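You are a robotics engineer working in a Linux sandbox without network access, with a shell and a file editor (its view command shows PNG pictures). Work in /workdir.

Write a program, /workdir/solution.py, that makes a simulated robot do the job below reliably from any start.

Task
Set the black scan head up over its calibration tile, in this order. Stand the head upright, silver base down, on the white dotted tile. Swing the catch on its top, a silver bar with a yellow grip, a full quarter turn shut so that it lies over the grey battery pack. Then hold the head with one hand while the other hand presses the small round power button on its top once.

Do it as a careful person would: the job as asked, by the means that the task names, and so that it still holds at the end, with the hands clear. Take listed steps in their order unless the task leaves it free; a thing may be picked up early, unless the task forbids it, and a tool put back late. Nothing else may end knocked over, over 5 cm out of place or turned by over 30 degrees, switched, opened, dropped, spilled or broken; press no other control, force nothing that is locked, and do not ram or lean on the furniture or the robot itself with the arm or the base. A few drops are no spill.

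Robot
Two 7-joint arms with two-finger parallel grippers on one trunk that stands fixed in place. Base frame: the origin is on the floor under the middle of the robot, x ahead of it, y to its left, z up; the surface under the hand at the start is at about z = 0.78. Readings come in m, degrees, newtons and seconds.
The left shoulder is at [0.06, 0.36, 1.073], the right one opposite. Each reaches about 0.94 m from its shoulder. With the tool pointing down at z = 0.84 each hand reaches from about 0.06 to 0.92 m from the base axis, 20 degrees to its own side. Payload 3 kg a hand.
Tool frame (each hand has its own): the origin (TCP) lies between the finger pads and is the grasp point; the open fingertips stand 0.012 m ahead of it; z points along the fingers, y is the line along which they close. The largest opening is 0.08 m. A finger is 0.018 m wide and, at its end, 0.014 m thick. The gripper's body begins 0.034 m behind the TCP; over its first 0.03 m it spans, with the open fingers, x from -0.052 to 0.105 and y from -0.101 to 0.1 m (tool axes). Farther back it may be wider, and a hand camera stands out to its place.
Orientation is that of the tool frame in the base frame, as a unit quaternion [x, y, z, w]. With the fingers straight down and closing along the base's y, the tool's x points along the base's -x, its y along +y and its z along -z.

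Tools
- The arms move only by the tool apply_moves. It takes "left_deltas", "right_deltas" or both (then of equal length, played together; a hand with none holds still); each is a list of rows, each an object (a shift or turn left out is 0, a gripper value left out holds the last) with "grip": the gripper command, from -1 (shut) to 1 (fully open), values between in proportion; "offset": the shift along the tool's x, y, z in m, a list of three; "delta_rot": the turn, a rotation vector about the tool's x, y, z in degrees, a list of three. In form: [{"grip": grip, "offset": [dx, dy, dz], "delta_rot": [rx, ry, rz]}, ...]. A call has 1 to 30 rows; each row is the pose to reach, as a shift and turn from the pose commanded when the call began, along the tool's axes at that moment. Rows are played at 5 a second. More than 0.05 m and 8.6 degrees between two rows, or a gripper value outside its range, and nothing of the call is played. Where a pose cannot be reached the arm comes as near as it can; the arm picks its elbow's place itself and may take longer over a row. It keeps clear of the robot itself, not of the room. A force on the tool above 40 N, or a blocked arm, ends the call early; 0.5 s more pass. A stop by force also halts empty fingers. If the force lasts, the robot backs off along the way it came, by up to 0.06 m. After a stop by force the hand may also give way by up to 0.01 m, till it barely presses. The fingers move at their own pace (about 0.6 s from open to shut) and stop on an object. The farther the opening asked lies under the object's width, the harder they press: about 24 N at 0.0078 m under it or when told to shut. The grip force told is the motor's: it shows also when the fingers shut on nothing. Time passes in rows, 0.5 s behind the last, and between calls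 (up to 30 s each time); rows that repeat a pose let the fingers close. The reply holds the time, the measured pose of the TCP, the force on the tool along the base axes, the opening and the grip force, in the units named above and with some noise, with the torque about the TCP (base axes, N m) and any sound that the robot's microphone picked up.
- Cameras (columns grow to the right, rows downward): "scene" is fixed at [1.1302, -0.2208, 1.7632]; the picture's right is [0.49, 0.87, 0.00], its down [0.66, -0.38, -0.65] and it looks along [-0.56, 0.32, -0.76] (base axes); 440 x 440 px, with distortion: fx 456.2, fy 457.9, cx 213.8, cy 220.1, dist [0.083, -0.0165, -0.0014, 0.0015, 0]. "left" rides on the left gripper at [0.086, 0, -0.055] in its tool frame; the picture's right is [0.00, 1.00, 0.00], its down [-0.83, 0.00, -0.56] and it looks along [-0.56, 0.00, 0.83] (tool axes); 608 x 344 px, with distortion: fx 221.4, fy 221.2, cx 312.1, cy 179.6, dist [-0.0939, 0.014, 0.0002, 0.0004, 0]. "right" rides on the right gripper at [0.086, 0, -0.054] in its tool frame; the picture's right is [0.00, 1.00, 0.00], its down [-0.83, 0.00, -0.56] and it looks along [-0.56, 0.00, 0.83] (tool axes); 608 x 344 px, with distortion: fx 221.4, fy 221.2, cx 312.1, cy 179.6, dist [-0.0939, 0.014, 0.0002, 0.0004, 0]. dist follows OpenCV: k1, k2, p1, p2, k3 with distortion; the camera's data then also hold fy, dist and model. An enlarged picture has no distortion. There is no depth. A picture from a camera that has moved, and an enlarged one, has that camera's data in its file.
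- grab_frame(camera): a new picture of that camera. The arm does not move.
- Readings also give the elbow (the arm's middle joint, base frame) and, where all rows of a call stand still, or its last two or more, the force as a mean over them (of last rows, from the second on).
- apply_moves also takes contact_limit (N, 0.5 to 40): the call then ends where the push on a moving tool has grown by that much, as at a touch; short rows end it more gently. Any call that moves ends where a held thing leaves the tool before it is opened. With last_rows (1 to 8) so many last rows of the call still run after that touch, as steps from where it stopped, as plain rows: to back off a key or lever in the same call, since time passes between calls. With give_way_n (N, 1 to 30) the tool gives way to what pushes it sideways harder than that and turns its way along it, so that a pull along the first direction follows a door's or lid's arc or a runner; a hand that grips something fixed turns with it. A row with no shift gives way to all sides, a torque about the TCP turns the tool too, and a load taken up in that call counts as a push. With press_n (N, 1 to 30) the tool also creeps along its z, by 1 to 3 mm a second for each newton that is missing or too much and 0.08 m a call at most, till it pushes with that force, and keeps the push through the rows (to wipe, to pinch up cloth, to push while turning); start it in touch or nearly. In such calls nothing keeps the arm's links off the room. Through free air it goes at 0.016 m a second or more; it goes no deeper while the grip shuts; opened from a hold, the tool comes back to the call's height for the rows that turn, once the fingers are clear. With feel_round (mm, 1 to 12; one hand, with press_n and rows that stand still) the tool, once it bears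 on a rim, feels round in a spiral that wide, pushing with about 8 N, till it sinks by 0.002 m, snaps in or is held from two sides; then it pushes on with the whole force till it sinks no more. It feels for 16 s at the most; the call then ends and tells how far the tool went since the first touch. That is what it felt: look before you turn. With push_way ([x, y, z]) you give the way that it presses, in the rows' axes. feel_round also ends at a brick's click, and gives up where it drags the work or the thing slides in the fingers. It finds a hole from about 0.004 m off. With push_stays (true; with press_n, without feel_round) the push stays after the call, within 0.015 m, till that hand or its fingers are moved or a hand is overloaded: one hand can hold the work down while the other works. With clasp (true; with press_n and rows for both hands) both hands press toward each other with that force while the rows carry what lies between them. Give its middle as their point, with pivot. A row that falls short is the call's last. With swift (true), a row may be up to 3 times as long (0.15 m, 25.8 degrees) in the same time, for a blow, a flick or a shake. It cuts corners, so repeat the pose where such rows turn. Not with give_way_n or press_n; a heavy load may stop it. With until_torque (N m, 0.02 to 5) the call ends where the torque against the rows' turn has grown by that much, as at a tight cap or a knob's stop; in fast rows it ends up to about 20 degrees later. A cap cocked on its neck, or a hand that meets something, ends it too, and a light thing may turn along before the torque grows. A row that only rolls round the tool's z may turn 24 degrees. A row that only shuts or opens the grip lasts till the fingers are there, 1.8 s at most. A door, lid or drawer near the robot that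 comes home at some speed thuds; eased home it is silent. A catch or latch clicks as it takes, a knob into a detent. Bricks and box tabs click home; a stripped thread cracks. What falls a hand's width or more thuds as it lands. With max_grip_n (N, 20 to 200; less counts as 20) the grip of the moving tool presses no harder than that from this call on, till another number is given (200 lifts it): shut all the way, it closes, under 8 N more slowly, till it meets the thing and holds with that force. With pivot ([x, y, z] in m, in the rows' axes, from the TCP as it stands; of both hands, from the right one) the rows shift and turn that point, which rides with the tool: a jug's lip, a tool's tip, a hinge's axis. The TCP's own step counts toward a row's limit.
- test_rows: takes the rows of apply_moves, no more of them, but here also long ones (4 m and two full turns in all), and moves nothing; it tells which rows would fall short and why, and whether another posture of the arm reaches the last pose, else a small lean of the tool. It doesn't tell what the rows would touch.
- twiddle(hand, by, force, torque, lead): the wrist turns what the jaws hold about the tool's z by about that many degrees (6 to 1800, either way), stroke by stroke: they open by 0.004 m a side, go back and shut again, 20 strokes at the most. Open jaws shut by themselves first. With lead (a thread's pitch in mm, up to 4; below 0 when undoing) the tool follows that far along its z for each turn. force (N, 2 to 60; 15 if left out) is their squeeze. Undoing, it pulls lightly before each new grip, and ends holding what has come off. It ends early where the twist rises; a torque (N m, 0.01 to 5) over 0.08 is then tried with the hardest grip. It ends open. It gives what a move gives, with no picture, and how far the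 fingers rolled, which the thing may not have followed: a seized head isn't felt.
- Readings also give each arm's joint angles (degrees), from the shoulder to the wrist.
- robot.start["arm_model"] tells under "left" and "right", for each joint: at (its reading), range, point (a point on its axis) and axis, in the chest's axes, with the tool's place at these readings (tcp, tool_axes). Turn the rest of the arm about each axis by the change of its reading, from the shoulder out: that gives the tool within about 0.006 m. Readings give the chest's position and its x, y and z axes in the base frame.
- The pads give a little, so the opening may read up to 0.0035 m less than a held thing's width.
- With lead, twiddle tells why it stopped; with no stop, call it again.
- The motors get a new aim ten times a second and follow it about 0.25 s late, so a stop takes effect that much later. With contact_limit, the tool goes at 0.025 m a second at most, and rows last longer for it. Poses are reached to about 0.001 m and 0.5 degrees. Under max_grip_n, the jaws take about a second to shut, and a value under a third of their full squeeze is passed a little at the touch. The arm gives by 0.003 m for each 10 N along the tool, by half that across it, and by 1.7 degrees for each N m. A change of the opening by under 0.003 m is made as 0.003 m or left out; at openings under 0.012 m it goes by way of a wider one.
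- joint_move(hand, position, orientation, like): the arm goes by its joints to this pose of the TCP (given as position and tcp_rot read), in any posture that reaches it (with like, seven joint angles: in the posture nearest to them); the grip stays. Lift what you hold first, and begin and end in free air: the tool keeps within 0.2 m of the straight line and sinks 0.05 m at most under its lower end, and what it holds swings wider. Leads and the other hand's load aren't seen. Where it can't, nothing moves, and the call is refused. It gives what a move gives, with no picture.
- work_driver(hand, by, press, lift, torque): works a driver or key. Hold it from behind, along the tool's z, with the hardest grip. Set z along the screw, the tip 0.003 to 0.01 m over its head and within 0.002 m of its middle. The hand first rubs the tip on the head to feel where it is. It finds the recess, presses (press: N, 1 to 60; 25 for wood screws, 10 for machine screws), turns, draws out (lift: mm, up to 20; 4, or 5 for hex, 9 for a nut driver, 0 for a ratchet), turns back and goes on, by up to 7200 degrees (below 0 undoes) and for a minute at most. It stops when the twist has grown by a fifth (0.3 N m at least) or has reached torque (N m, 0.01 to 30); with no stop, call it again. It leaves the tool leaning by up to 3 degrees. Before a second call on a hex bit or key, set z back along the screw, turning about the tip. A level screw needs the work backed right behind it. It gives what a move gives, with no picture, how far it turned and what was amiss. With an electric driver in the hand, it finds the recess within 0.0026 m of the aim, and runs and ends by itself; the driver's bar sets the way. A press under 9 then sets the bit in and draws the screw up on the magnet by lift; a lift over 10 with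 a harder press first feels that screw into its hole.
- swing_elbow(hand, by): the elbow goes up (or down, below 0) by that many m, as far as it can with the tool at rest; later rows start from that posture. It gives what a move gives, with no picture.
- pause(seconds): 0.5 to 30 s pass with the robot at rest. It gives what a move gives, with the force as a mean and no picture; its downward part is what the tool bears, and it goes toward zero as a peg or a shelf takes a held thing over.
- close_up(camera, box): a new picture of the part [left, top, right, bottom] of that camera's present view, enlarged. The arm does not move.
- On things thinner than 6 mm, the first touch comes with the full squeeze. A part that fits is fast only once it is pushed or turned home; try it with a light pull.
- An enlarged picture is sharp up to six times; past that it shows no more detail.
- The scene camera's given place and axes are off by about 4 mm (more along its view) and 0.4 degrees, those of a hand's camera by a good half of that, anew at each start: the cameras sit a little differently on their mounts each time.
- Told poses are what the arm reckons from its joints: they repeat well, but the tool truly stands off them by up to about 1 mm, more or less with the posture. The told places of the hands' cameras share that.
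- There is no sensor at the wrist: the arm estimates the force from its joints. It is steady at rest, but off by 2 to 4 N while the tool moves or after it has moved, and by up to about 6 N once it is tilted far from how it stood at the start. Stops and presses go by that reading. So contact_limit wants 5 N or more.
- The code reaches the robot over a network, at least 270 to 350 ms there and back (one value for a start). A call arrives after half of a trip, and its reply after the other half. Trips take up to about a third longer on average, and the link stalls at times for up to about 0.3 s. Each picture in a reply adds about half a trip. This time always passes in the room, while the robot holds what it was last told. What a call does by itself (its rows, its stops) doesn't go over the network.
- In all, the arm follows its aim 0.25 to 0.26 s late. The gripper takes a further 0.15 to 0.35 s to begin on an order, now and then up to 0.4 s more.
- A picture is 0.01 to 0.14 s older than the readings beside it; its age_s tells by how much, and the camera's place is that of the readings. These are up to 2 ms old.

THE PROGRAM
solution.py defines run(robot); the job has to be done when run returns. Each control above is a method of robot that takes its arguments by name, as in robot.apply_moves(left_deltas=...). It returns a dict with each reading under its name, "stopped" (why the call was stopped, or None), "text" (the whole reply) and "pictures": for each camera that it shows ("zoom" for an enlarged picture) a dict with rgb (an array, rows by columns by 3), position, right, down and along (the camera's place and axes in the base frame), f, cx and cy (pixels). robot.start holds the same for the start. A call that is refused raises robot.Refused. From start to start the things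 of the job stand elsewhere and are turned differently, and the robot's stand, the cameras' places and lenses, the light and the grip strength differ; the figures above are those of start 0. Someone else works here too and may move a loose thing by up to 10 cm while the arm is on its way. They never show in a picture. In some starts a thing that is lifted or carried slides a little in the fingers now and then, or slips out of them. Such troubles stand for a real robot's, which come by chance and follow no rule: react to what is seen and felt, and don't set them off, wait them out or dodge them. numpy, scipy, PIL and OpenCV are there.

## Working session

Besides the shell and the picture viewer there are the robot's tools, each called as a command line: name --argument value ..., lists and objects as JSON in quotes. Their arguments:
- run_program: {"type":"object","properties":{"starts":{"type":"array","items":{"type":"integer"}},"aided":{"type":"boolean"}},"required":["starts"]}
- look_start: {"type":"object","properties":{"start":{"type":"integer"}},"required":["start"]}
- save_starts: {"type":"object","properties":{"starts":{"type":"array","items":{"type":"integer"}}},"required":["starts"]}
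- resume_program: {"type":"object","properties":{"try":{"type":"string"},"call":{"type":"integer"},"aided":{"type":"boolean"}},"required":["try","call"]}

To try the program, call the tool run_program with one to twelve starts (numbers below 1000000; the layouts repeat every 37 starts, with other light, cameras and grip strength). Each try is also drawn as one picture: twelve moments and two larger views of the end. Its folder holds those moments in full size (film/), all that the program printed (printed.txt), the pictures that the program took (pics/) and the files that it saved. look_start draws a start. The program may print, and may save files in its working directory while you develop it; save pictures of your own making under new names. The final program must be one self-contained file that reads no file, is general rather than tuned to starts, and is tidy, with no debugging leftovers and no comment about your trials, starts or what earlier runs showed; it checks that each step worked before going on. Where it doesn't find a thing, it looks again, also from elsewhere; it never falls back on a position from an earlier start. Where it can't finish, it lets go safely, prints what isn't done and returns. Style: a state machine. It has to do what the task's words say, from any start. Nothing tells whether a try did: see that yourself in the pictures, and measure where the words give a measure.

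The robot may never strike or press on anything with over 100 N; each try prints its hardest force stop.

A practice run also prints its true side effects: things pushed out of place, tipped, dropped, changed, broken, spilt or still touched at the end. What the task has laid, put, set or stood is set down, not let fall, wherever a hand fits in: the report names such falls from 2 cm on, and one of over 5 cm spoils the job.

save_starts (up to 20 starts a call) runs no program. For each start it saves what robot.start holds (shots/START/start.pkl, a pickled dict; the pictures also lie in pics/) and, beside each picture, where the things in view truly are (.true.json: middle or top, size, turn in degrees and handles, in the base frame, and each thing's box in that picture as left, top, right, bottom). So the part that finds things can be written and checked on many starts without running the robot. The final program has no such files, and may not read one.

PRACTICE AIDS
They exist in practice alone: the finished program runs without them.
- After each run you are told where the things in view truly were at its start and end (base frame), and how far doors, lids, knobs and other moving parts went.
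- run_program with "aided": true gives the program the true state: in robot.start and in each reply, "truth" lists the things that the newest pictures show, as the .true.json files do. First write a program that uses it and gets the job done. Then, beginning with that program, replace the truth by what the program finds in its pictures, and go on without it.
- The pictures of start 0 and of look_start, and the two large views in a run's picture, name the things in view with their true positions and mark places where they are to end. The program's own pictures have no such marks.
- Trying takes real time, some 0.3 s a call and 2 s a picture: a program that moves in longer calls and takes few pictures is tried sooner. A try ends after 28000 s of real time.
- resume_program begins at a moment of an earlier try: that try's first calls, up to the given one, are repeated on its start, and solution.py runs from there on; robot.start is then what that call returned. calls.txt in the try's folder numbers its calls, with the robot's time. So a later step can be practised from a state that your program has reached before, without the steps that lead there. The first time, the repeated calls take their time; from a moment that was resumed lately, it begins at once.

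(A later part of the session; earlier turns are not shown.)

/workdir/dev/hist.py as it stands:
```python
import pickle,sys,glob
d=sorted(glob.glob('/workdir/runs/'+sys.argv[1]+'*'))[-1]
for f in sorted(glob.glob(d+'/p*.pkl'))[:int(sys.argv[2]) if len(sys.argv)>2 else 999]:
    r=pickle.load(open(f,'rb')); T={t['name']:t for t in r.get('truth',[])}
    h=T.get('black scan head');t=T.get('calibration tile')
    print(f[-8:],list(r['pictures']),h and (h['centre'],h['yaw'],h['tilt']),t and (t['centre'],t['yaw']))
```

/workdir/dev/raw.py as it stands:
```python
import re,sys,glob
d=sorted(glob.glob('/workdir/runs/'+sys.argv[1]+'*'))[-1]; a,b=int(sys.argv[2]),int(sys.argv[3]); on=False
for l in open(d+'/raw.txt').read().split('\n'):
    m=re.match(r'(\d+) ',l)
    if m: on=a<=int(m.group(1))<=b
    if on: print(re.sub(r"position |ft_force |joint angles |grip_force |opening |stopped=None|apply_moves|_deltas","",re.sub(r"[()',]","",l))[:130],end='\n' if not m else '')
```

```bash
cd /workdir; cat src/f_job.py
```

```text
# ---------------------------------------------------------------- the job

class Job:
    """The state machine. Each state does one step, looks at the result and returns the next state."""
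    MAX_STATES, MAX_TROUBLES = 80, 10

    def __init__(self, robot):
        self.robot, self.hands, self.eyes = robot, Hands(robot), Eyes(robot)
        self.arms = {hand: Arm(hand, robot.start) for hand in HANDS}
        self.planner = self.plan = self.way = None
        self.head = self.tile = self.home = None
        self.angle, self.tile_distance = 90.0, np.inf
        self.head_known = self.tile_known = self.tile_touched = False
        self.lit = self.lit_before_press = None
        self.pressed = False

    def run(self):
        state, troubles = self.survey, 0
        for _ in range(self.MAX_STATES):
            try:
                self.way = None
                state = state()
            except (Trouble, self.robot.Refused) as trouble:
                print(f"{state.__name__}: {trouble}")
                troubles += 1
                if self.way:
                    self.planner.failures.append(self.way)
                state = self.recover if troubles < self.MAX_TROUBLES else None
            if state is None:
                break
        self.leave()

    # ------------------------------------------------------------ what is known

    def on_tile(self):
        return self.head[2, 3] > BENCH_Z + TILE_HEIGHT / 2 and tilt_of(self.head) < LEANING

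    def stands_well(self):
        return self.on_tile() and apart(self.head, self.tile) < 0.015

    def note_head(self, seen):
        self.head, self.angle, self.head_known = seen.pose, seen.angle, True
        self.lit = self.lit if seen.lit is None else seen.lit
        if self.lit_before_press is not None and self.lit != self.lit_before_press:
            self.pressed = True

    def note_tile(self, seen):
        """Take a sighting of the tile in, unless a nearer one still holds. Tells whether it has moved."""
        shifted = self.tile_known and apart(seen.pose, self.tile) > 0.008 + 0.012 * (seen.distance + self.tile_distance)
        if shifted or not self.tile_known or seen.distance < self.tile_distance:
            self.tile, self.tile_distance, self.tile_known = seen.pose, seen.distance, True
            if not self.tile_touched:
                self.home = self.tile
        return shifted

    def sight_head(self, hand):
        """Look at the head from close by; it must be about where it was thought to be."""
        thought = self.head
        seen = self.eyes.head(hand, self.eyes.view(hand), (thought[:3, 3], 0.15), thought, self.angle)
        if seen is None:
            self.head_known = False
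            raise Trouble("the head is not to be seen where it should be")
        self.note_head(seen)
        change = inverse(thought) @ self.head
        if np.hypot(*change[:2, 3]) > 0.025 or abs(change[2, 3]) > 0.01 or abs(yaw_of(change)) > 8:
            raise Trouble("the head stands elsewhere than it was thought to")

    def tile_has_moved(self, cameras):
        """Look for the tile with one camera after the other; None if none sees it."""
        for camera in cameras:
            seen = self.eyes.tile(camera, self.eyes.view(camera), (self.tile[:3, 3], 0.15), self.tile)
            if seen:
                return self.note_tile(seen)
        return None

    # ------------------------------------------------------------ parts of steps

    def make_room(self, way):
        """Swing the other hand to where it is clear of the way and watches the tile."""
        other = other_than(way.hand)
        parking = self.planner.park(other, self.tile, way)
        if parking and abs(parking.poses[0] - self.hands.aim[other]).max() > 0.1:
            self.hands.swing(other, parking.poses[0], parking.posture)

    def begin(self, way):
        """Bring the hand to the start of its way, and have the robot test the rest."""
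        if self.hands.is_aloft(other_than(way.hand)):
            self.make_room(way)
        self.way = way
        self.hands.swing(way.hand, way.poses[0], way.posture)
        self.hands.test(way.hand, way.poses[1:])
        return way.hand

    def take_hold(self, hand, look, grip):
        """Come to the head, looking twice on the way, and shut the fingers on its body."""
        self.hands.go(hand, [look], grip=1)
        self.sight_head(hand)
        self.hands.go(hand, [backed(self.head @ grip, 0.05)], 0.12)
        self.sight_head(hand)
        self.head_known = False
        self.hands.go(hand, [backed(self.head @ grip, 0.045)], 0.05)
        self.hands.edge_up(hand, self.head @ grip)
        self.hands.grip(hand, -1)
        self.check_hold(hand)

    def check_hold(self, hand):
        if not self.hands.holds_body(hand):
            raise Trouble("the head is not in the fingers")

    def regard_grip(self, hand, grip):
        """The hand's pose in the frame of the head that it carries, as the picture shows it."""
        self.check_hold(hand)
        now = self.hands.pose(hand)
        head = held_head(self.eyes.view(hand), now @ inverse(grip), self.angle)
        return grip if head is None else inverse(head) @ now

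    def set_down(self, hand):
        """Lower the head until it stands, and open the fingers."""
        self.hands.feel(hand, [at_height(self.hands.aim[hand], BENCH_Z + CARRY_GRIP[2, 3] - 0.006)], 0.02, contact_limit=10)
        self.hands.feel(hand, [raised(self.hands.aim[hand], -0.002)], 0.02)
        self.hands.grip(hand, 1)

    def let_go(self, hand):
        """Put down what the hand holds, and take the hand up and away."""
        hands = self.hands
        if hands.aim[hand][2, 3] < ABOVE_HEAD - 0.02:
            if hands.holds_body(hand):
                self.set_down(hand)
            elif hands.read(hand, "opening") > 0.003 or hand in hands.carrying:
                hands.grip(hand, 1)
            back = -hands.aim[hand][:3, 2] * [1, 1, 0]
            clear = moved(hands.aim[hand], 0.06 * back / max(np.linalg.norm(back), 0.5) + [0, 0, 0.035])
            hands.feel(hand, [clear, over(clear)], 0.08)
        hands.carrying.discard(hand)
        if not hands.is_aloft(hand):
            hands.feel(hand, [self.arms[hand].aloft(hands.aim[hand])], grip=1)

    def vantages(self):
        """Pictures from where the cameras are, then from more and more places over the bench."""
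        first = self.hands.reply is self.robot.start
        yield [(camera, View(self.robot.start["pictures"][camera]) if first else self.eyes.view(camera))
               for camera in (*HANDS, "scene")]
        for reach, outward in ((0.36, -20), (0.55, -15), (0.4, 20), (0.25, -45)):
            for hand, arm in self.arms.items():
                heading = outward * np.sign(arm.shoulder[1])
                frame = tool(arm.shoulder + reach * unit(heading) + [0, 0, 0.2], heading, 95, False)
                way = arm.way([frame], [], BOLD)
                if way:
                    self.hands.swing(hand, frame, way.posture)
            yield [(camera, self.eyes.view(camera)) for camera in (*HANDS, "scene")]

    # ------------------------------------------------------------ states

    def survey(self):
        """Find the tile and the head. The tile cannot be seen while the head stands on it."""
        all_views, tile_seen = [], False
        for views in self.vantages():
            all_views += views
            for camera, view in views:
                if not (tile_seen and camera == "scene"):
                    seen = self.eyes.tile(camera, view, WORK_AREA, None)
                    tile_seen = tile_seen or bool(seen)
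                    if seen:
                        self.note_tile(seen)
            heights = (BENCH_Z,) if tile_seen else (BENCH_Z, BENCH_Z + TILE_HEIGHT)
            for camera, view in views:
                if not self.head_known:
                    seen = self.eyes.head(camera, view, WORK_AREA, self.head, self.angle, heights)
                    if seen:
                        self.note_head(seen)
            if self.head_known and (tile_seen or self.tile is not None and apart(self.head, self.tile) < 0.15):
                self.tile_known = True
                self.planner = self.planner or Planner(self.arms, Bench(all_views, self.head, self.tile))
                return self.decide
        print("Not found:", "the tile" if self.head_known else "the head, standing upright")
        return None

    def decide(self):
        """Choose the next step from how things stand."""
        planner = self.planner
        if self.stands_well():
            if self.pressed and self.angle <= SHUT:
                return self.push_tile if apart(self.tile, self.home) > LEEWAY + 0.005 else None
            if planner.will_do(self.tile, self.home, self.head, self.angle):
                return self.shut_catch if self.angle > SHUT else self.press_button
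            self.plan = None
        self.plan = (self.plan and planner.keep_to(self.plan, self.head, self.tile)
                     or planner.choose(self.head, self.tile, self.home, self.angle))
        if self.plan is None:
            print("The arms cannot reach the head and the tile as the job needs.")
            return None
        return {"carry": self.carry_head, "slide": self.slide_head, "drag": self.drag_tile}[self.plan.way.choice["step"]]

    def carry_head(self):
        """Lift the head a little, and stand it on the tile or at a stop on the bench."""
        way, hands = self.plan.way, self.hands
        hand, goal = self.begin(way), way.choice["goal"]
        cameras = [hand, other_than(hand), "scene"]
        on_tile = goal[2, 3] > BENCH_Z + TILE_HEIGHT / 2
        place = inverse(self.tile) @ goal
        self.take_hold(hand, way.poses[1], CARRY_GRIP)
        hands.carrying.add(hand)
        start, end = at_height(level(*self.head[:3, 3], yaw_of(self.head)), CARRY_Z), at_height(goal, CARRY_Z)
        turn = way.choice["turn"] + wrap(yaw_of(end) - yaw_of(start) - way.choice["turn"])
        hands.go(hand, [raised(hands.aim[hand], CARRY_Z - self.head[2, 3])], 0.05)
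        grip = self.regard_grip(hand, CARRY_GRIP)
        if on_tile and not self.on_tile():
            share = max(1 - 0.19 / max(apart(start, end), MM), 0)
            short = level(*(start[:3, 3] * (1 - share) + end[:3, 3] * share), yaw_of(start) + turn * share)
            hands.go(hand, [frame @ grip for frame in glide(start, short, turn * share)], 0.08)
            if self.tile_has_moved(cameras):
                self.plan, back = None, glide(short, start, -turn * share)
                while len(back) > 1 and apart(back[-2], self.tile) > 0.14:
                    back.pop()
                hands.go(hand, [frame @ grip for frame in back], 0.08)
                raise Trouble("the tile has been moved")
            grip = self.regard_grip(hand, grip)
            start, end, turn = short, at_height(self.tile @ place, CARRY_Z), turn * (1 - share)
        hands.go(hand, [frame @ grip for frame in glide(start, end, turn)], 0.08)
        grip = self.regard_grip(hand, grip)
        hands.go(hand, [end @ grip], 0.05)
        self.set_down(hand)
        hands.carrying.discard(hand)
        self.head = at_height(end, goal[2, 3])
        hands.go(hand, [moved(hands.aim[hand], placed(end, [0.06, 0, 0.035]) - end[:3, 3]),
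                        backed(self.head @ CARRY_GRIP, 0.12)], 0.1)
        return self.review(way)

    def slide_head(self):
        """Draw the head over the bench by its pack end, when its button end is out of reach."""
        way, hands = self.plan.way, self.hands
        hand, goal, grip = self.begin(way), way.choice["goal"], way.choice["grip"]
        self.take_hold(hand, way.poses[1], grip)
        hands.go(hand, [frame @ grip for frame in glide(self.head, goal)[1:]], 0.05)
        hands.grip(hand, 1)
        self.head = goal
        hands.go(hand, way.poses[-3:-1], 0.1)
        return self.review(way)

    def drag_tile(self):
        """Draw the bare tile closer under the fingertips."""
        way, hands = self.plan.way, self.hands
        hand, goal, touch = self.begin(way), way.choice["goal"], way.choice["touch"]
        hands.go(hand, [way.poses[1]], grip=0.3)
        shifted = self.tile_has_moved([hand])
        self.tile_known = shifted is not None
        if shifted is not False:
            self.plan = None
            raise Trouble("the tile lies elsewhere than it was thought to")
        hands.go(hand, [raised(self.tile @ touch, 0.03)], 0.12)
        if not hands.feel(hand, [raised(self.tile @ touch, -0.008)], 0.02, contact_limit=7):
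            self.tile_known = False
            raise Trouble("the fingers did not meet the tile")
        self.tile_known, self.tile_touched = False, True
        down = {"press_n": 15, "push_way": (-hands.aim[hand][2, :3]).tolist()}
        hands.play(hand, [hands.aim[hand]] * 4, **down)
        hands.go(hand, [at_height(frame @ touch, hands.aim[hand][2, 3]) for frame in glide(self.tile, goal)], 0.05, **down)
        self.tile = goal
        hands.go(hand, [raised(hands.aim[hand], 0.025)], 0.05)
        hands.go(hand, [way.poses[-2]], grip=1)
        if self.tile_has_moved([hand]) is None:
            raise Trouble("the tile is not to be seen after it was drawn")
        hands.go(hand, [way.poses[-1]])
        return self.decide

    def shut_catch(self):
        """Take the yellow grip between the fingers and turn it about the catch's pivot."""
        way, hands = self.planner.catch(self.head, self.angle, BOLD), self.hands
        hand = self.begin(way)
        hands.go(hand, [way.poses[1]], grip=-0.2)
        self.sight_head(hand)
        _, *turning, away = catch_poses(self.head, self.angle, way.choice["grip"])
        self.head_known = False
        hands.go(hand, [backed(turning[0], 0.03)], 0.12)
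        hands.edge_up(hand, turning[0])
        if not 0.004 < hands.grip(hand, -1) < 0.014:
            raise Trouble("the catch's grip is not in the fingers")
        hands.go(hand, turning[1:], 0.06)
        hands.grip(hand, -0.2)
        hands.go(hand, [away], 0.1)
        return self.review(way)

    def press_button(self):
        """Hold the head by its pack end, and press the button with the other hand's fingertips."""
        _, hold, press = self.planner.press(self.head, BOLD)
        hands, holder = self.hands, self.begin(hold)
        self.take_hold(holder, hold.poses[1], hold.choice["grip"])
        if not self.pressed and self.angle <= SHUT and self.stands_well():
            presser = self.begin(press)
            wait, hover, pressed = press_poses(self.head, press.choice["press"])
            hands.go(presser, [wait], grip=-1)
            hands.go(presser, [hover], 0.08)
            self.check_hold(holder)
            self.lit_before_press = self.lit
            for push in (10, 7):
                if not self.pressed:
                    hands.feel(presser, [pressed], 0.0075, contact_limit=push)
                    self.pressed = hands.heard("click")
            hands.go(presser, [hover, wait, press.poses[-1]], 0.12)
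            hands.grip(presser, 1)
            self.make_room(hold)
        hands.grip(holder, 1)
        hands.go(holder, hold_poses(self.head, hold.choice["grip"])[1::-1], 0.1)
        return self.review(hold)

    def push_tile(self):
        """Push the tile back to where it lay, with the head on it."""
        way, hands = self.planner.push(self.tile, self.home, self.head, BOLD), self.hands
        if way is None:
            return None
        hand = self.begin(way)
        hands.go(hand, way.poses[1:3], 0.12, grip=0.5)
        hands.edge_up(hand, way.poses[3])
        riding, self.head_known = inverse(self.head) @ self.tile, False
        hands.go(hand, way.poses[4:6], 0.04)
        shove = way.choice["goal"] @ inverse(way.choice["side"])
        self.tile, self.head = shove @ self.tile, shove @ self.head
        hands.go(hand, way.poses[6:], 0.12)
        if self.survey() is None:
            return None
        self.tile = self.head @ riding if self.on_tile() else self.tile
        return self.decide

    def review(self, way):
        """See what a step has done to the head, and rise."""
        self.sight_head(way.hand)
        self.hands.go(way.hand, way.poses[-1:], grip=1)
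        return self.decide

    def recover(self):
        """Get the hands clear after trouble, and go on from what is known or can be seen."""
        low = sorted((hand for hand in HANDS if not self.hands.is_aloft(hand)), key=self.hands.holds_body)
        for hand in low:
            other = other_than(hand)
            if self.hands.is_aloft(other):
                rest = self.arms[other].rest()
                self.hands.swing(other, rest.poses[0], rest.posture)
            self.let_go(hand)
        return self.decide if self.head_known and self.tile_known and self.planner else self.survey

    def leave(self):
        """Let go of everything and tell what is not done."""
        try:
            self.recover()
        except (Trouble, self.robot.Refused) as trouble:
            print(f"The hands may not be clear: {trouble}")
        known = self.head_known and self.tile is not None
        for done, what in ((known and self.stands_well(), "the head stands on the tile"),
                           (self.angle <= SHUT, "the catch is shut"), (self.pressed, "the power button was pressed"),
                           (self.tile is None or apart(self.tile, self.home) < 0.05, "the tile is in its place")):
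            print("Done:" if done else "NOT done:", what)


def run(robot):
    Job(robot).run()
```

```bash
cd /workdir; cat src/a_base.py src/e_hands.py src/e_z_eyes.py; cat dev/log.py
```

```text
"""Stand the scan head on its tile, shut the pack catch, hold the head and press its power button.

Lengths are in metres and angles in degrees; poses are 4 x 4 matrices in the base frame.

The head's frame lies under the middle of its foot, x toward the button end and z up. The tile's
frame lies under its middle. The last step needs both hands at the tile, so a tile that only one
hand reaches is first drawn closer and at the end slid home again with the head standing on it.
"""
from dataclasses import dataclass, field
from functools import cached_property
from itertools import islice

import cv2
import numpy as np
from scipy import ndimage
from scipy.spatial.distance import cdist
from scipy.spatial.transform import Rotation

MM = 0.001
BENCH_Z = 0.78
TILE_HEIGHT = 16 * MM
TILE_HALF = 50 * MM
BODY_WIDTH = 72 * MM
PIVOT = np.array([4, 0, 0]) * MM
BUTTON = np.array([51, 19, 144]) * MM
HANDS = ("left", "right")
WORK_AREA = (np.array([0.65, 0.2, BENCH_Z]), 0.78)


class Trouble(Exception):
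    """A step did not work; the job goes on from what can be seen."""


def other_than(hand):
    return HANDS[1 - HANDS.index(hand)]


# ---------------------------------------------------------------- poses

def pose(position=(0, 0, 0), rotation=np.eye(3)):
    matrix = np.eye(4)
    matrix[:3, :3], matrix[:3, 3] = rotation, position
    return matrix


def level(x=0.0, y=0.0, z=0.0, yaw=0.0):
    """An upright pose."""
    c, s = np.cos(np.radians(yaw)), np.sin(np.radians(yaw))
    return np.array([[c, -s, 0, x], [s, c, 0, y], [0, 0, 1, z], [0, 0, 0, 1.0]])


def tool(position, heading, pitch, camera_up):
    """A tool pose whose fingers point along `heading`, `pitch` below the level, jaws side by side."""
    z = unit(heading) * np.cos(np.radians(pitch)) - [0, 0, np.sin(np.radians(pitch))]
    y = unit(heading + (-90 if camera_up else 90))
    return pose(position, np.column_stack([np.cross(y, z), y, z]))


def unit(heading):
    return np.array([np.cos(np.radians(heading)), np.sin(np.radians(heading)), 0.0])


def wrap(angle, period=360):
    return (angle + period / 2) % period - period / 2


def bearing(vector):
    return np.degrees(np.arctan2(vector[1], vector[0]))


def yaw_of(frame):
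    return bearing(frame[:3, 0])


def tilt_of(frame):
    return np.degrees(np.arccos(np.clip(frame[2, 2], -1, 1)))


def apart(a, b):
    """The distance between two poses over the bench."""
    return float(np.linalg.norm(a[:2, 3] - b[:2, 3]))


def gaps_to_line(points, start, end):
    """The distances of points on the bench from the line between two poses."""
    offsets, line = points - start[:2, 3], end[:2, 3] - start[:2, 3]
    return np.linalg.norm(offsets - np.clip(offsets @ line / max(line @ line, 1e-9), 0, 1)[..., None] * line, axis=-1)


def gap_to_line(frame, start, end):
    return float(gaps_to_line(frame[:2, 3], start, end))


def moved(frame, shift):
    return pose(frame[:3, 3] + shift, frame[:3, :3])


def raised(frame, height):
    return moved(frame, [0, 0, height])


def at_height(frame, z):
    return raised(frame, z - frame[2, 3])


def placed(frame, points):
    return np.asarray(points) @ frame[:3, :3].T + frame[:3, 3]


def inverse(frame):
    return np.linalg.inv(frame)


def glide(start, end, turn=None):
    """Upright poses along the straight line from start to end, turning by `turn` on the way."""
    turn = wrap(yaw_of(end) - yaw_of(start)) if turn is None else turn
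    count = int(max(apart(start, end) / 0.06, abs(turn) / 20)) + 2
    return [level(*(start[:3, 3] * (1 - s) + end[:3, 3] * s), yaw_of(start) + turn * s)
            for s in np.linspace(0, 1, count)]


def in_steps(start, poses, step, turn_step):
    """The way from start through poses, cut into steps that are no longer than given."""
    steps = []
    for end in poses:
        shift = end[:3, 3] - start[:3, 3]
        turn = Rotation.from_matrix(start[:3, :3].T @ end[:3, :3]).as_rotvec()
        count = max(1, int(np.ceil(max(np.linalg.norm(shift) / step,
                                       np.degrees(np.linalg.norm(turn)) / turn_step))))
        shares = np.arange(1, count + 1)[:, None] / count
        steps += map(pose, start[:3, 3] + shift * shares, start[:3, :3] @ Rotation.from_rotvec(turn * shares).as_matrix())
        start = end
    return steps


def grid(*axes):
    """All combinations of the given coordinates in mm, as points in m."""
    return np.stack(np.meshgrid(*axes, indexing="ij"), -1).reshape(-1, len(axes)) * MM


# ---------------------------------------------------------------- moving the hands

class Hands:
    """Moves the hands, and keeps what they were last told and what they last read."""

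    def __init__(self, robot):
        self.robot, self.reply = robot, robot.start
        self.aim = {hand: self.pose(hand) for hand in HANDS}
        self.carrying = set()

    def read(self, hand, name):
        return self.reply[f"{hand}_{name}"]

    def pose(self, hand):
        return pose(self.read(hand, "position"), Rotation.from_quat(self.read(hand, "tcp_rot")).as_matrix())

    def heard(self, sound):
        return any(line.startswith("heard") and sound in line for line in self.reply["text"].splitlines())

    def holds_body(self, hand):
        return abs(self.read(hand, "opening") - BODY_WIDTH) < 5 * MM and self.read(hand, "grip_force") > 8

    def is_aloft(self, hand):
        return self.pose(hand)[2, 3] > ALOFT_Z - 0.04

    def rows(self, hand, poses):
        changes = [inverse(self.aim[hand]) @ step for step in poses]
        return [{"offset": change[:3, 3].tolist(),
                 "delta_rot": Rotation.from_matrix(change[:3, :3]).as_rotvec(degrees=True).tolist()}
                for change in changes]

    def play(self, hand, steps, grip=None, **options):
        """Play poses as rows; tells whether a touch or the like stopped them."""
        for first in range(0, len(steps), 30):
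            part = steps[first:first + 30]
            rows = [row if grip is None else {**row, "grip": grip} for row in self.rows(hand, part)]
            self.reply = self.robot.apply_moves(**{f"{hand}_deltas": rows}, **options)
            stopped = bool(self.reply["stopped"])
            astray = stopped or "press_n" in options or "out of reach" in self.reply["text"]
            self.aim[hand] = self.pose(hand) if astray else part[-1]
            if stopped:
                return True
        return False

    def feel(self, hand, poses, speed=0.2, **options):
        """Go through the poses; tells whether the hand was stopped on the way."""
        return self.play(hand, in_steps(self.aim[hand], poses, speed / 5, min(8, 70 * speed)), **options)

    def go(self, hand, poses, speed=0.2, **options):
        """Go through the poses, which must succeed."""
        if self.feel(hand, poses, speed, **options):
            raise Trouble(f"the {hand} hand was stopped: {self.reply['stopped']}")
        if np.linalg.norm(self.pose(hand)[:3, 3] - poses[-1][:3, 3]) > 0.015:
            self.aim[hand] = self.pose(hand)
            raise Trouble(f"the {hand} hand fell short")

    def edge_up(self, hand, frame):
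        """Go the last bit to a pose slowly, ready to stop at a touch."""
        if self.feel(hand, [frame], contact_limit=8) and np.linalg.norm(self.aim[hand][:3, 3] - frame[:3, 3]) > 4 * MM:
            raise Trouble(f"the {hand} hand met something on its way")

    def test(self, hand, poses):
        verdict = self.robot.test_rows(**{f"{hand}_deltas": self.rows(hand, poses[:30])})["text"]
        if "every row is in reach" not in verdict:
            raise Trouble(f"the {hand} arm cannot go that way: {verdict}")

    def grip(self, hand, value, **options):
        self.play(hand, [self.aim[hand]] * 2, value, **options)
        return self.read(hand, "opening")

    def swing(self, hand, frame, posture):
        """Go by the joints, which is safe only high above the bench."""
        if not self.is_aloft(hand):
            raise Trouble(f"the {hand} hand is too low to swing")
        try:
            self.reply = self.robot.joint_move(hand=hand, position=frame[:3, 3].tolist(), like=posture.tolist(),
                                               orientation=Rotation.from_matrix(frame[:3, :3]).as_quat().tolist())
        except self.robot.Refused as refusal:
            raise Trouble(f"the {hand} arm cannot swing there: {refusal}")
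        self.aim[hand] = self.pose(hand)
        if self.reply["stopped"]:
            raise Trouble(f"the {hand} arm was stopped: {self.reply['stopped']}")

# ---------------------------------------------------------------- looking

@dataclass
class Sighting:
    """A thing's pose and how far off the camera was; for the head, also its catch and its display."""
    pose: np.ndarray
    distance: float
    angle: float = None
    lit: bool = None


class Eyes:
    """Finds the head and the tile in the cameras' pictures."""

    def __init__(self, robot):
        self.robot = robot

    def view(self, camera):
        return View(self.robot.grab_frame(camera=camera)["pictures"][camera])

    def closer(self, camera, view, point, radius):
        """A view that is fine enough round the point, or None if that is out of sight."""
        box = view.box(point, radius)
        if box is None:
            return None
        if view.grain(point) < 1.1 * MM:
            return view
        return View(self.robot.close_up(camera=camera, box=box)["pictures"]["zoom"])

    def head(self, camera, view, area, expected, angle, heights=(BENCH_Z, BENCH_Z + TILE_HEIGHT)):
        """Look for the head where it is expected, if anywhere, and then in an area (centre, radius)."""
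        guesses = [guess for score, guess in guess_heads(view, *area, np.mean(heights))[:3] if score > 0.45]
        for guess in guesses if expected is None else [expected, *guesses]:
            close = self.closer(camera, view, placed(guess, [0, 0, 0.15]), 0.11)
            for _ in range(2 if close else 0):
                guess, share = standing_head(close, guess, angle, heights)
                seen = catch_angle(close, guess, angle) if share > 0.3 else None
                if seen is None:
                    break
                if share > 0.85:
                    return Sighting(guess, close.distance(guess), seen, display_lit(close, guess, seen))
                angle = seen
        return None

    def tile(self, camera, view, area, expected):
        """Look for the tile in an area, and then where it is expected, if anywhere."""
        guesses = [guess for score, guess in guess_tiles(view, *area, False)[:2] if score > 0.5]
        if expected is not None and all(apart(expected, guess) > 0.02 for guess in guesses):
            guesses.append(expected)
        for guess in guesses:
            close = self.closer(camera, view, placed(guess, [0, 0, TILE_HEIGHT]), 0.1)
            fine = close and guess_tiles(close, guess[:3, 3], 0.025, True)
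            if fine:
                tile, share = fit_tile(close, fine[0][1])
                if share > 0.7:
                    return Sighting(tile, close.distance(tile))
        return None


# ---- dev logging (aided runs only)
import pickle, time
class _Spy:
    def __init__(s,robot): s.r=robot; s.T={}; s.start=robot.start; s.Refused=robot.Refused; s.n=0; s.pics=[]; s.calls=0; s.eat(robot.start)
    def eat(s,r):
        for t in r.get('truth',[]): s.T[t['name']]=t
        if r.get('pictures') and r is not s.start:
            s.n+=1; pickle.dump(r,open('p%03d.pkl'%s.calls,'wb'))
        return r
    def __getattr__(s,n):
        def f(**k):
            s.calls+=1; r=s.eat(getattr(s.r,n)(**k)); s.watch(n,k,r); return r
        return f
    def watch(s,n,k,r):
        if 'left_joint angles' not in r or n=='test_rows': return
        J=s.J; s.raw.write('%d %s %s stopped=%s\n'%(s.calls,n,{a:(len(b) if a.endswith('deltas') else b) for a,b in k.items() if a not in('position','orientation','push_way','like')},r['stopped']))
        for h in HANDS:
            if h+'_deltas' in k or k.get('hand')==h:
                s.raw.write('    %s\n'%[(a,r[h+'_'+a]) for a in ('position','ft_force','opening','grip_force','joint angles')]+''.join('    '+l+'\n' for l in r['text'].splitlines() if l.startswith('heard'))); s.raw.flush()
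                arm=J.arms[h]; T=np.eye(4); F=[]
                for j in range(7):
                    R=Rotation.from_rotvec(arm.axes[j]*np.radians(r[h+'_joint angles'][j]-arm.at[j])).as_matrix(); T=T@pose(arm.points[j]-R@arm.points[j],R); F.append(T)
                e=placed(F[3],arm.elbow); B=np.c_[e+FOREARM_BALLS[:,:2]@[placed(F[4],arm.wrist)-e,F[4][:3,:3]@arm.axes[5]],FOREARM_BALLS[:,2]]
                if J.head is not None and not J.hands.carrying and J.head_known and gap_to_head(B,J.head)<0.03: s.L('  NEAR forearm',h,'%.3f'%gap_to_head(B,J.head))
                if (B[:,2]-B[:,3]).min()<.85: s.L('  LOW forearm',h,'%.3f'%(B[:,2]-B[:,3]).min())
    def H(s):
        h=s.T['black scan head']; return level(*h['centre'][:2],h['foot_top_z'][0],h['yaw'])@level(-.0025)
    def U(s):
        t=s.T['calibration tile']; return level(*t['centre'][:2],.78,t['yaw'])
def _e(A,B):
    D=inverse(B)@A; return '%.0f,%.0f,%.0f %.1f'%(*(D[:3,3]*1e3),yaw_of(D))
def run(robot):
    S=_Spy(robot); aided='truth' in robot.start; log=open('log.txt','w'); t0=time.time()
    def L(*a): print(S.calls,*a,file=log,flush=True)
    J=Job(S); S.J=J; S.L=L; S.raw=open('raw.txt','w'); eh,et=J.eyes.head,J.eyes.tile
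    def head(c,*a):
        r=eh(c,*a); L('  head',c,r and ('d%.2f'%r.distance,_e(r.pose,S.H()) if aided else r.pose[:3,3].round(3),'tilt %.0f'%tilt_of(r.pose),r.angle,r.lit),aided and (S.T['black scan head']['tilt'],S.T['pack catch lever']['now'])); return r
    def tile(c,*a):
        r=et(c,*a); L('  tile',c,r and ('d%.2f'%r.distance,_e(r.pose,S.U()) if aided else r.pose[:3,3].round(3))); return r
    J.eyes.head,J.eyes.tile=head,tile
    rg=J.regard_grip
    def regard(h,g):
        r=rg(h,g); H=J.hands.pose(h)@inverse(r); L('  held',r is not g,(r[:3,3]*1e3).round(1),'tilt %.1f'%tilt_of(H),aided and (_e(H,S.H()),S.T['black scan head']['tilt']),J.hands.read(h,'grip_force')); return r
    J.regard_grip=regard
    def wrapstate(n):
        f=getattr(J,n)
        def g():
            if n!='decide': L(n,(J.plan.way.hand,J.plan.care) if J.plan and n[:4] in('carr','slid','drag') else '','t=%.0f real %.0f'%(J.hands.reply['clock'],time.time()-t0))
            try: return f()
            except Trouble as e: L('  TROUBLE',e); raise
        g.__name__=n; setattr(J,n,g)
    for n in 'survey decide carry_head slide_head drag_tile shut_catch press_button push_tile recover'.split(): wrapstate(n)
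    J.run()
    if aided: L('END head-tile',_e(S.H(),S.U()),'tile-home',_e(S.U(),J.home),'real %.0f'%(time.time()-t0))
```

```bash
cd /workdir; cat runs/021_start44/log.txt | cut -c1-220 | sed -n 1,200p | grep -n -B22 -A14 TROUBLE; python3 dev/hist.py 021_start44
```

```text
3-2   tile right ('d0.66', '4,-1,-0 -0.4')
4-3   head left ('d0.65', '-2,-3,0 0.5', 'tilt 0', 90.0, True) (0, 90.0)
5-3 carry_head ('right', 1.0) t=0 real 12
6-8   head right ('d0.32', '1,2,0 0.7', 'tilt 0', 90.0, True) (0, 90.0)
7-10   head right ('d0.26', '1,2,0 0.7', 'tilt 0', 90.0, True) (0, 90.0)
8-15   held True [ 10.2  -2.  134.8] tilt 2.9 ('5,1,1 -0.3', 4) 23.9
9-17   held True [ 10.1  -1.6 135.5] tilt 0.7 ('2,1,-2 -0.4', 1) 23.8
10-23   head right ('d0.32', '2,1,0 -0.3', 'tilt 0', 90.0, True) (0, 90.0)
11-24 carry_head ('right', 1.0) t=44 real 62
12-28   head right ('d0.32', '2,1,0 -0.3', 'tilt 0', 86.0, True) (0, 90.0)
13-30   head right ('d0.26', '2,1,0 -0.2', 'tilt 0', 88.0, True) (0, 90.0)
14-35   held True [ 11.4  -0.8 135.3] tilt 5.4 ('9,-1,5 -0.2', 6) 24.0
15-37   tile right ('d0.31', '1,-2,-0 -0.7')
16-38   held True [ 11.3  -1.2 135.7] tilt 1.0 ('2,-0,-2 -0.2', 1) 23.6
17-40   held True [ 12.4  -1.3 136.2] tilt 0.7 ('2,-0,-2 -0.3', 1) 24.1
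18-46   head right ('d0.32', '2,2,0 0.2', 'tilt 0', 90.0, True) (0, 90.0)
19-47 shut_catch  t=80 real 133
20-52   head left ('d0.36', '-1,-2,0 -0.4', 'tilt 0', 88.0, True) (0, 90.0)
21-59   head left ('d0.36', '-2,2,0 -0.2', 'tilt 0', 0.0, True) (0, 0.6)
22-60 press_button  t=109 real 168
23-64   head left ('d0.34', '3,-3,0 -0.1', 'tilt 0', 2.0, True) (0, 0.6)
24-66   head left ('d0.28', '2,-3,0 0.1', 'tilt 0', 2.0, None) (0, 0.6)
25:69   TROUBLE the head is not in the fingers
26-69 recover  t=125 real 183
27-72 survey  t=132 real 191
28-77   tile left None
29-79   tile right None
30-81   tile scene None
31-83   head left ('d0.49', '2,0,0 -0.3', 'tilt 0', 8.0, True) (0, 0.5)
32-83 carry_head ('left', 1.0) t=132 real 207
33-88   head left ('d0.33', '-2,2,0 -0.2', 'tilt 0', 0.0, True) (0, 0.5)
34-90   head left ('d0.26', '-1,2,0 -0.1', 'tilt 0', 0.0, True) (0, 0.5)
35-95   held True [ 10.7  -2.  124.6] tilt 2.0 ('2,1,7 -0.5', 2) 23.5
36-97   held True [ 10.7  -1.2 125.1] tilt 0.7 ('0,1,6 -0.1', 1) 23.4
37-103   head left ('d0.33', '-1,2,0 -0.9', 'tilt 0', 0.0, True) (0, 0.3)
38-104 press_button  t=177 real 253
39-108   head left ('d0.34', '4,-2,0 -0.7', 'tilt 0', 0.0, True) (0, 0.3)
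p001.pkl ['zoom'] ([0.47, -0.096, 0.868], -75.0, 0) ([0.666, 0.122, 0.788], -21.0)
p002.pkl ['zoom'] ([0.47, -0.096, 0.868], -75.0, 0) ([0.666, 0.122, 0.788], -21.0)
p003.pkl ['zoom'] ([0.47, -0.096, 0.868], -75.0, 0) ([0.666, 0.122, 0.788], -21.0)
p008.pkl ['right'] ([0.47, -0.096, 0.868], -75.0, 0) ([0.666, 0.122, 0.788], -21.0)
p010.pkl ['right'] ([0.47, -0.096, 0.868], -75.0, 0) ([0.666, 0.122, 0.788], -21.0)
p015.pkl ['right'] ([0.472, -0.098, 0.895], -74.0, 4) ([0.666, 0.122, 0.788], -21.0)
p017.pkl ['right'] ([0.526, -0.156, 0.899], -44.0, 1) ([0.666, 0.122, 0.788], -21.0)
p023.pkl ['right'] ([0.526, -0.155, 0.868], -44.0, 0) ([0.666, 0.122, 0.788], -21.0)
p028.pkl ['right'] ([0.526, -0.155, 0.868], -44.0, 0) ([0.666, 0.122, 0.788], -21.0)
p030.pkl ['right'] ([0.526, -0.155, 0.868], -44.0, 0) ([0.666, 0.122, 0.788], -21.0)
p035.pkl ['right'] ([0.529, -0.158, 0.893], -44.0, 6) ([0.666, 0.122, 0.788], -21.0)
p037.pkl ['right'] ([0.581, -0.049, 0.899], -69.0, 1) ([0.666, 0.122, 0.788], -21.0)
p038.pkl ['right'] ([0.581, -0.049, 0.899], -69.0, 1) ([0.666, 0.122, 0.788], -21.0)
p040.pkl ['right'] ([0.665, 0.118, 0.898], -109.0, 1) ([0.666, 0.122, 0.788], -21.0)
p046.pkl ['right'] ([0.664, 0.117, 0.884], -109.0, 0) ([0.666, 0.122, 0.788], -21.0)
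p052.pkl ['left'] ([0.664, 0.117, 0.884], -109.0, 0) ([0.666, 0.122, 0.788], -21.0)
p059.pkl ['left'] ([0.661, 0.114, 0.884], -113.0, 0) ([0.666, 0.122, 0.788], -21.0)
p064.pkl ['left'] ([0.661, 0.114, 0.884], -113.0, 0) ([0.666, 0.122, 0.788], -21.0)
p066.pkl ['left'] ([0.661, 0.114, 0.884], -113.0, 0) ([0.666, 0.122, 0.788], -21.0)
p073.pkl ['left'] ([0.66, 0.087, 0.884], -135.0, 0) ([0.666, 0.121, 0.788], -22.0)
p074.pkl ['right'] ([0.66, 0.087, 0.884], -135.0, 0) ([0.666, 0.121, 0.788], -22.0)
p075.pkl ['scene'] ([0.66, 0.087, 0.884], -135.0, 0) ([0.666, 0.121, 0.788], -22.0)
p076.pkl ['zoom'] ([0.66, 0.087, 0.884], -135.0, 0) ([0.666, 0.121, 0.788], -22.0)
p077.pkl ['zoom'] ([0.66, 0.087, 0.884], -135.0, 0) ([0.666, 0.121, 0.788], -22.0)
p078.pkl ['zoom'] ([0.66, 0.087, 0.884], -135.0, 0) ([0.666, 0.121, 0.788], -22.0)
p079.pkl ['zoom'] ([0.66, 0.087, 0.884], -135.0, 0) ([0.666, 0.121, 0.788], -22.0)
p080.pkl ['zoom'] ([0.66, 0.087, 0.884], -135.0, 0) ([0.666, 0.121, 0.788], -22.0)
p081.pkl ['zoom'] ([0.66, 0.087, 0.884], -135.0, 0) ([0.666, 0.121, 0.788], -22.0)
p082.pkl ['zoom'] ([0.66, 0.087, 0.884], -135.0, 0) ([0.666, 0.121, 0.788], -22.0)
p083.pkl ['zoom'] ([0.66, 0.087, 0.884], -135.0, 0) ([0.666, 0.121, 0.788], -22.0)
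p088.pkl ['left'] ([0.66, 0.087, 0.884], -135.0, 0) ([0.666, 0.121, 0.788], -22.0)
p090.pkl ['left'] ([0.66, 0.087, 0.884], -135.0, 0) ([0.666, 0.121, 0.788], -22.0)
p095.pkl ['left'] ([0.661, 0.086, 0.89], -135.0, 2) ([0.666, 0.121, 0.788], -21.0)
p097.pkl ['left'] ([0.663, 0.117, 0.89], -109.0, 1) ([0.666, 0.121, 0.788], -21.0)
p103.pkl ['left'] ([0.664, 0.117, 0.884], -109.0, 0) ([0.666, 0.121, 0.788], -21.0)
p108.pkl ['left'] ([0.664, 0.117, 0.884], -109.0, 0) ([0.666, 0.121, 0.788], -21.0)
p110.pkl ['left'] ([0.664, 0.117, 0.884], -109.0, 0) ([0.666, 0.121, 0.788], -21.0)
p124.pkl ['left'] ([0.662, 0.117, 0.884], -109.0, 0) ([0.666, 0.121, 0.788], -22.0)
```

```bash
cd /workdir; python3 dev/raw.py 021_start44 52 73 | cut -c1-330; ls runs/021_start44 runs/021_start44/film; cat runs/021_start44/printed.txt
```

```text
53  {left: 3}     [[0.655 0.1192 1.0223] [-0.1 1.0 1.0] 0.0319 0.1 [5.6 19.6 18.4 100.5 -6.8 61.2 5.2]]
54  {left: 1 contact_limit: 8}     [[0.655 0.1191 0.9921] [0.9 0.9 0.9] 0.0319 0.1 [5.9 21.5 18.0 102.5 -7.5 57.4 5.7]]
55  {left: 2}     [[0.6548 0.1188 0.9926] [0.1 -1.8 1.1] 0.0079 24.0 [5.8 21.4 18.1 102.6 -7.5 57.3 5.3]]
56  {left: 24}     [[0.6632 0.1215 0.9924] [2.8 -1.8 0.4] 0.0079 23.8 [-4.9 24.4 30.1 100.7 -14.0 58.7 -81.8]]
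    heard: click
57  {left: 2}     [[0.6625 0.1229 0.992] [-0.9 0.8 1.0] 0.0319 0.1 [-5.0 24.3 30.1 101.0 -13.9 58.6 -81.9]]
58  {left: 6}     [[0.6633 0.1224 1.0922] [-1.9 0.4 1.1] 0.0319 0.0 [-5.4 19.5 31.4 92.5 -10.5 71.1 -84.1]]
60  {left: 2}     [[0.6352 0.1309 1.1609] [-0.4 0.6 -0.3] 0.08 0.0 [-7.0 12.1 32.1 91.7 -6.4 78.0 -85.4]]
61 joint_move {hand: left}     [[0.6654 0.2271 1.1598] [-2.8 -1.4 1.6] 0.08 0.0 [-10.8 20.5 12.7 83.4 36.8 94.7 65.5]]
63  {left: 4}     [[0.7076 0.2182 1.0217] [-2.3 -2.5 0.7] 0.08 0.0 [-8.2 33.8 12.1 82.5 35.1 84.0 59.4]]
65  {left: 4}     [[0.7022 0.2182 0.9372] [-2.0 0.6 -1.3] 0.08 0.0 [-15.3 49.8 16.7 77.6 47.6 92.7 50.8]]
67  {left: 1}     [[0.7001 0.2138 0.9359] [-1.7 -1.0 0.7] 0.08 0.0 [-15.1 49.5 16.8 78.4 47.7 92.0 50.6]]
68  {left: 2 contact_limit: 8}     [[0.6845 0.1773 0.9203] [-0.5 3.5 1.7] 0.08 0.1 [-14.5 48.1 19.5 84.4 48.8 86.3 49.5]]
69  {left: 2}     [[0.6834 0.1757 0.9203] [-2.1 1.3 1.2] 0.0 18.5 [-14.3 47.9 19.5 84.6 48.7 86.1 49.5]]
70 joint_move {hand: right}     [[0.3605 -0.4693 1.3728] [1.3 0.4 -0.4] 0.08 0.1 [-10.8 -34.3 -5.2 105.8 -3.0 108.0 4.1]]
71  {left: 9}     [[0.707 0.2301 1.0152] [-2.6 -2.1 0.0] 0.0 18.7 [-18.2 44.6 19.1 76.2 47.9 96.9 56.6]]
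72  {left: 4}     [[0.6681 0.2385 1.1605] [-0.4 -0.5 1.3] 0.0795 0.0 [-22.3 29.4 20.8 80.8 52.3 104.7 64.1]]
runs/021_start44:
calls.txt
film
film.png
log.txt
p001.pkl
p002.pkl
p003.pkl
p008.pkl
p010.pkl
p015.pkl
p017.pkl
p023.pkl
p028.pkl
p030.pkl
p035.pkl
p037.pkl
p038.pkl
p040.pkl
p046.pkl
p052.pkl
p059.pkl
p064.pkl
p066.pkl
p073.pkl
p074.pkl
p075.pkl
p076.pkl
p077.pkl
p078.pkl
p079.pkl
p080.pkl
p081.pkl
p082.pkl
p083.pkl
p088.pkl
p090.pkl
p095.pkl
p097.pkl
p103.pkl
p108.pkl
p110.pkl
p124.pkl
pics
printed.txt
raw.txt
solution.py

runs/021_start44/film:
00_0s.png
01_23s.png
02_36s.png
03_55s.png
04_72s.png
05_86s.png
06_109s.png
07_123s.png
08_144s.png
09_174s.png
10_195s.png
11_218s.png
press_button: the head is not in the fingers
Done: the head stands on the tile
Done: the catch is shut
Done: the power button was pressed
Done: the tile is in its place
```

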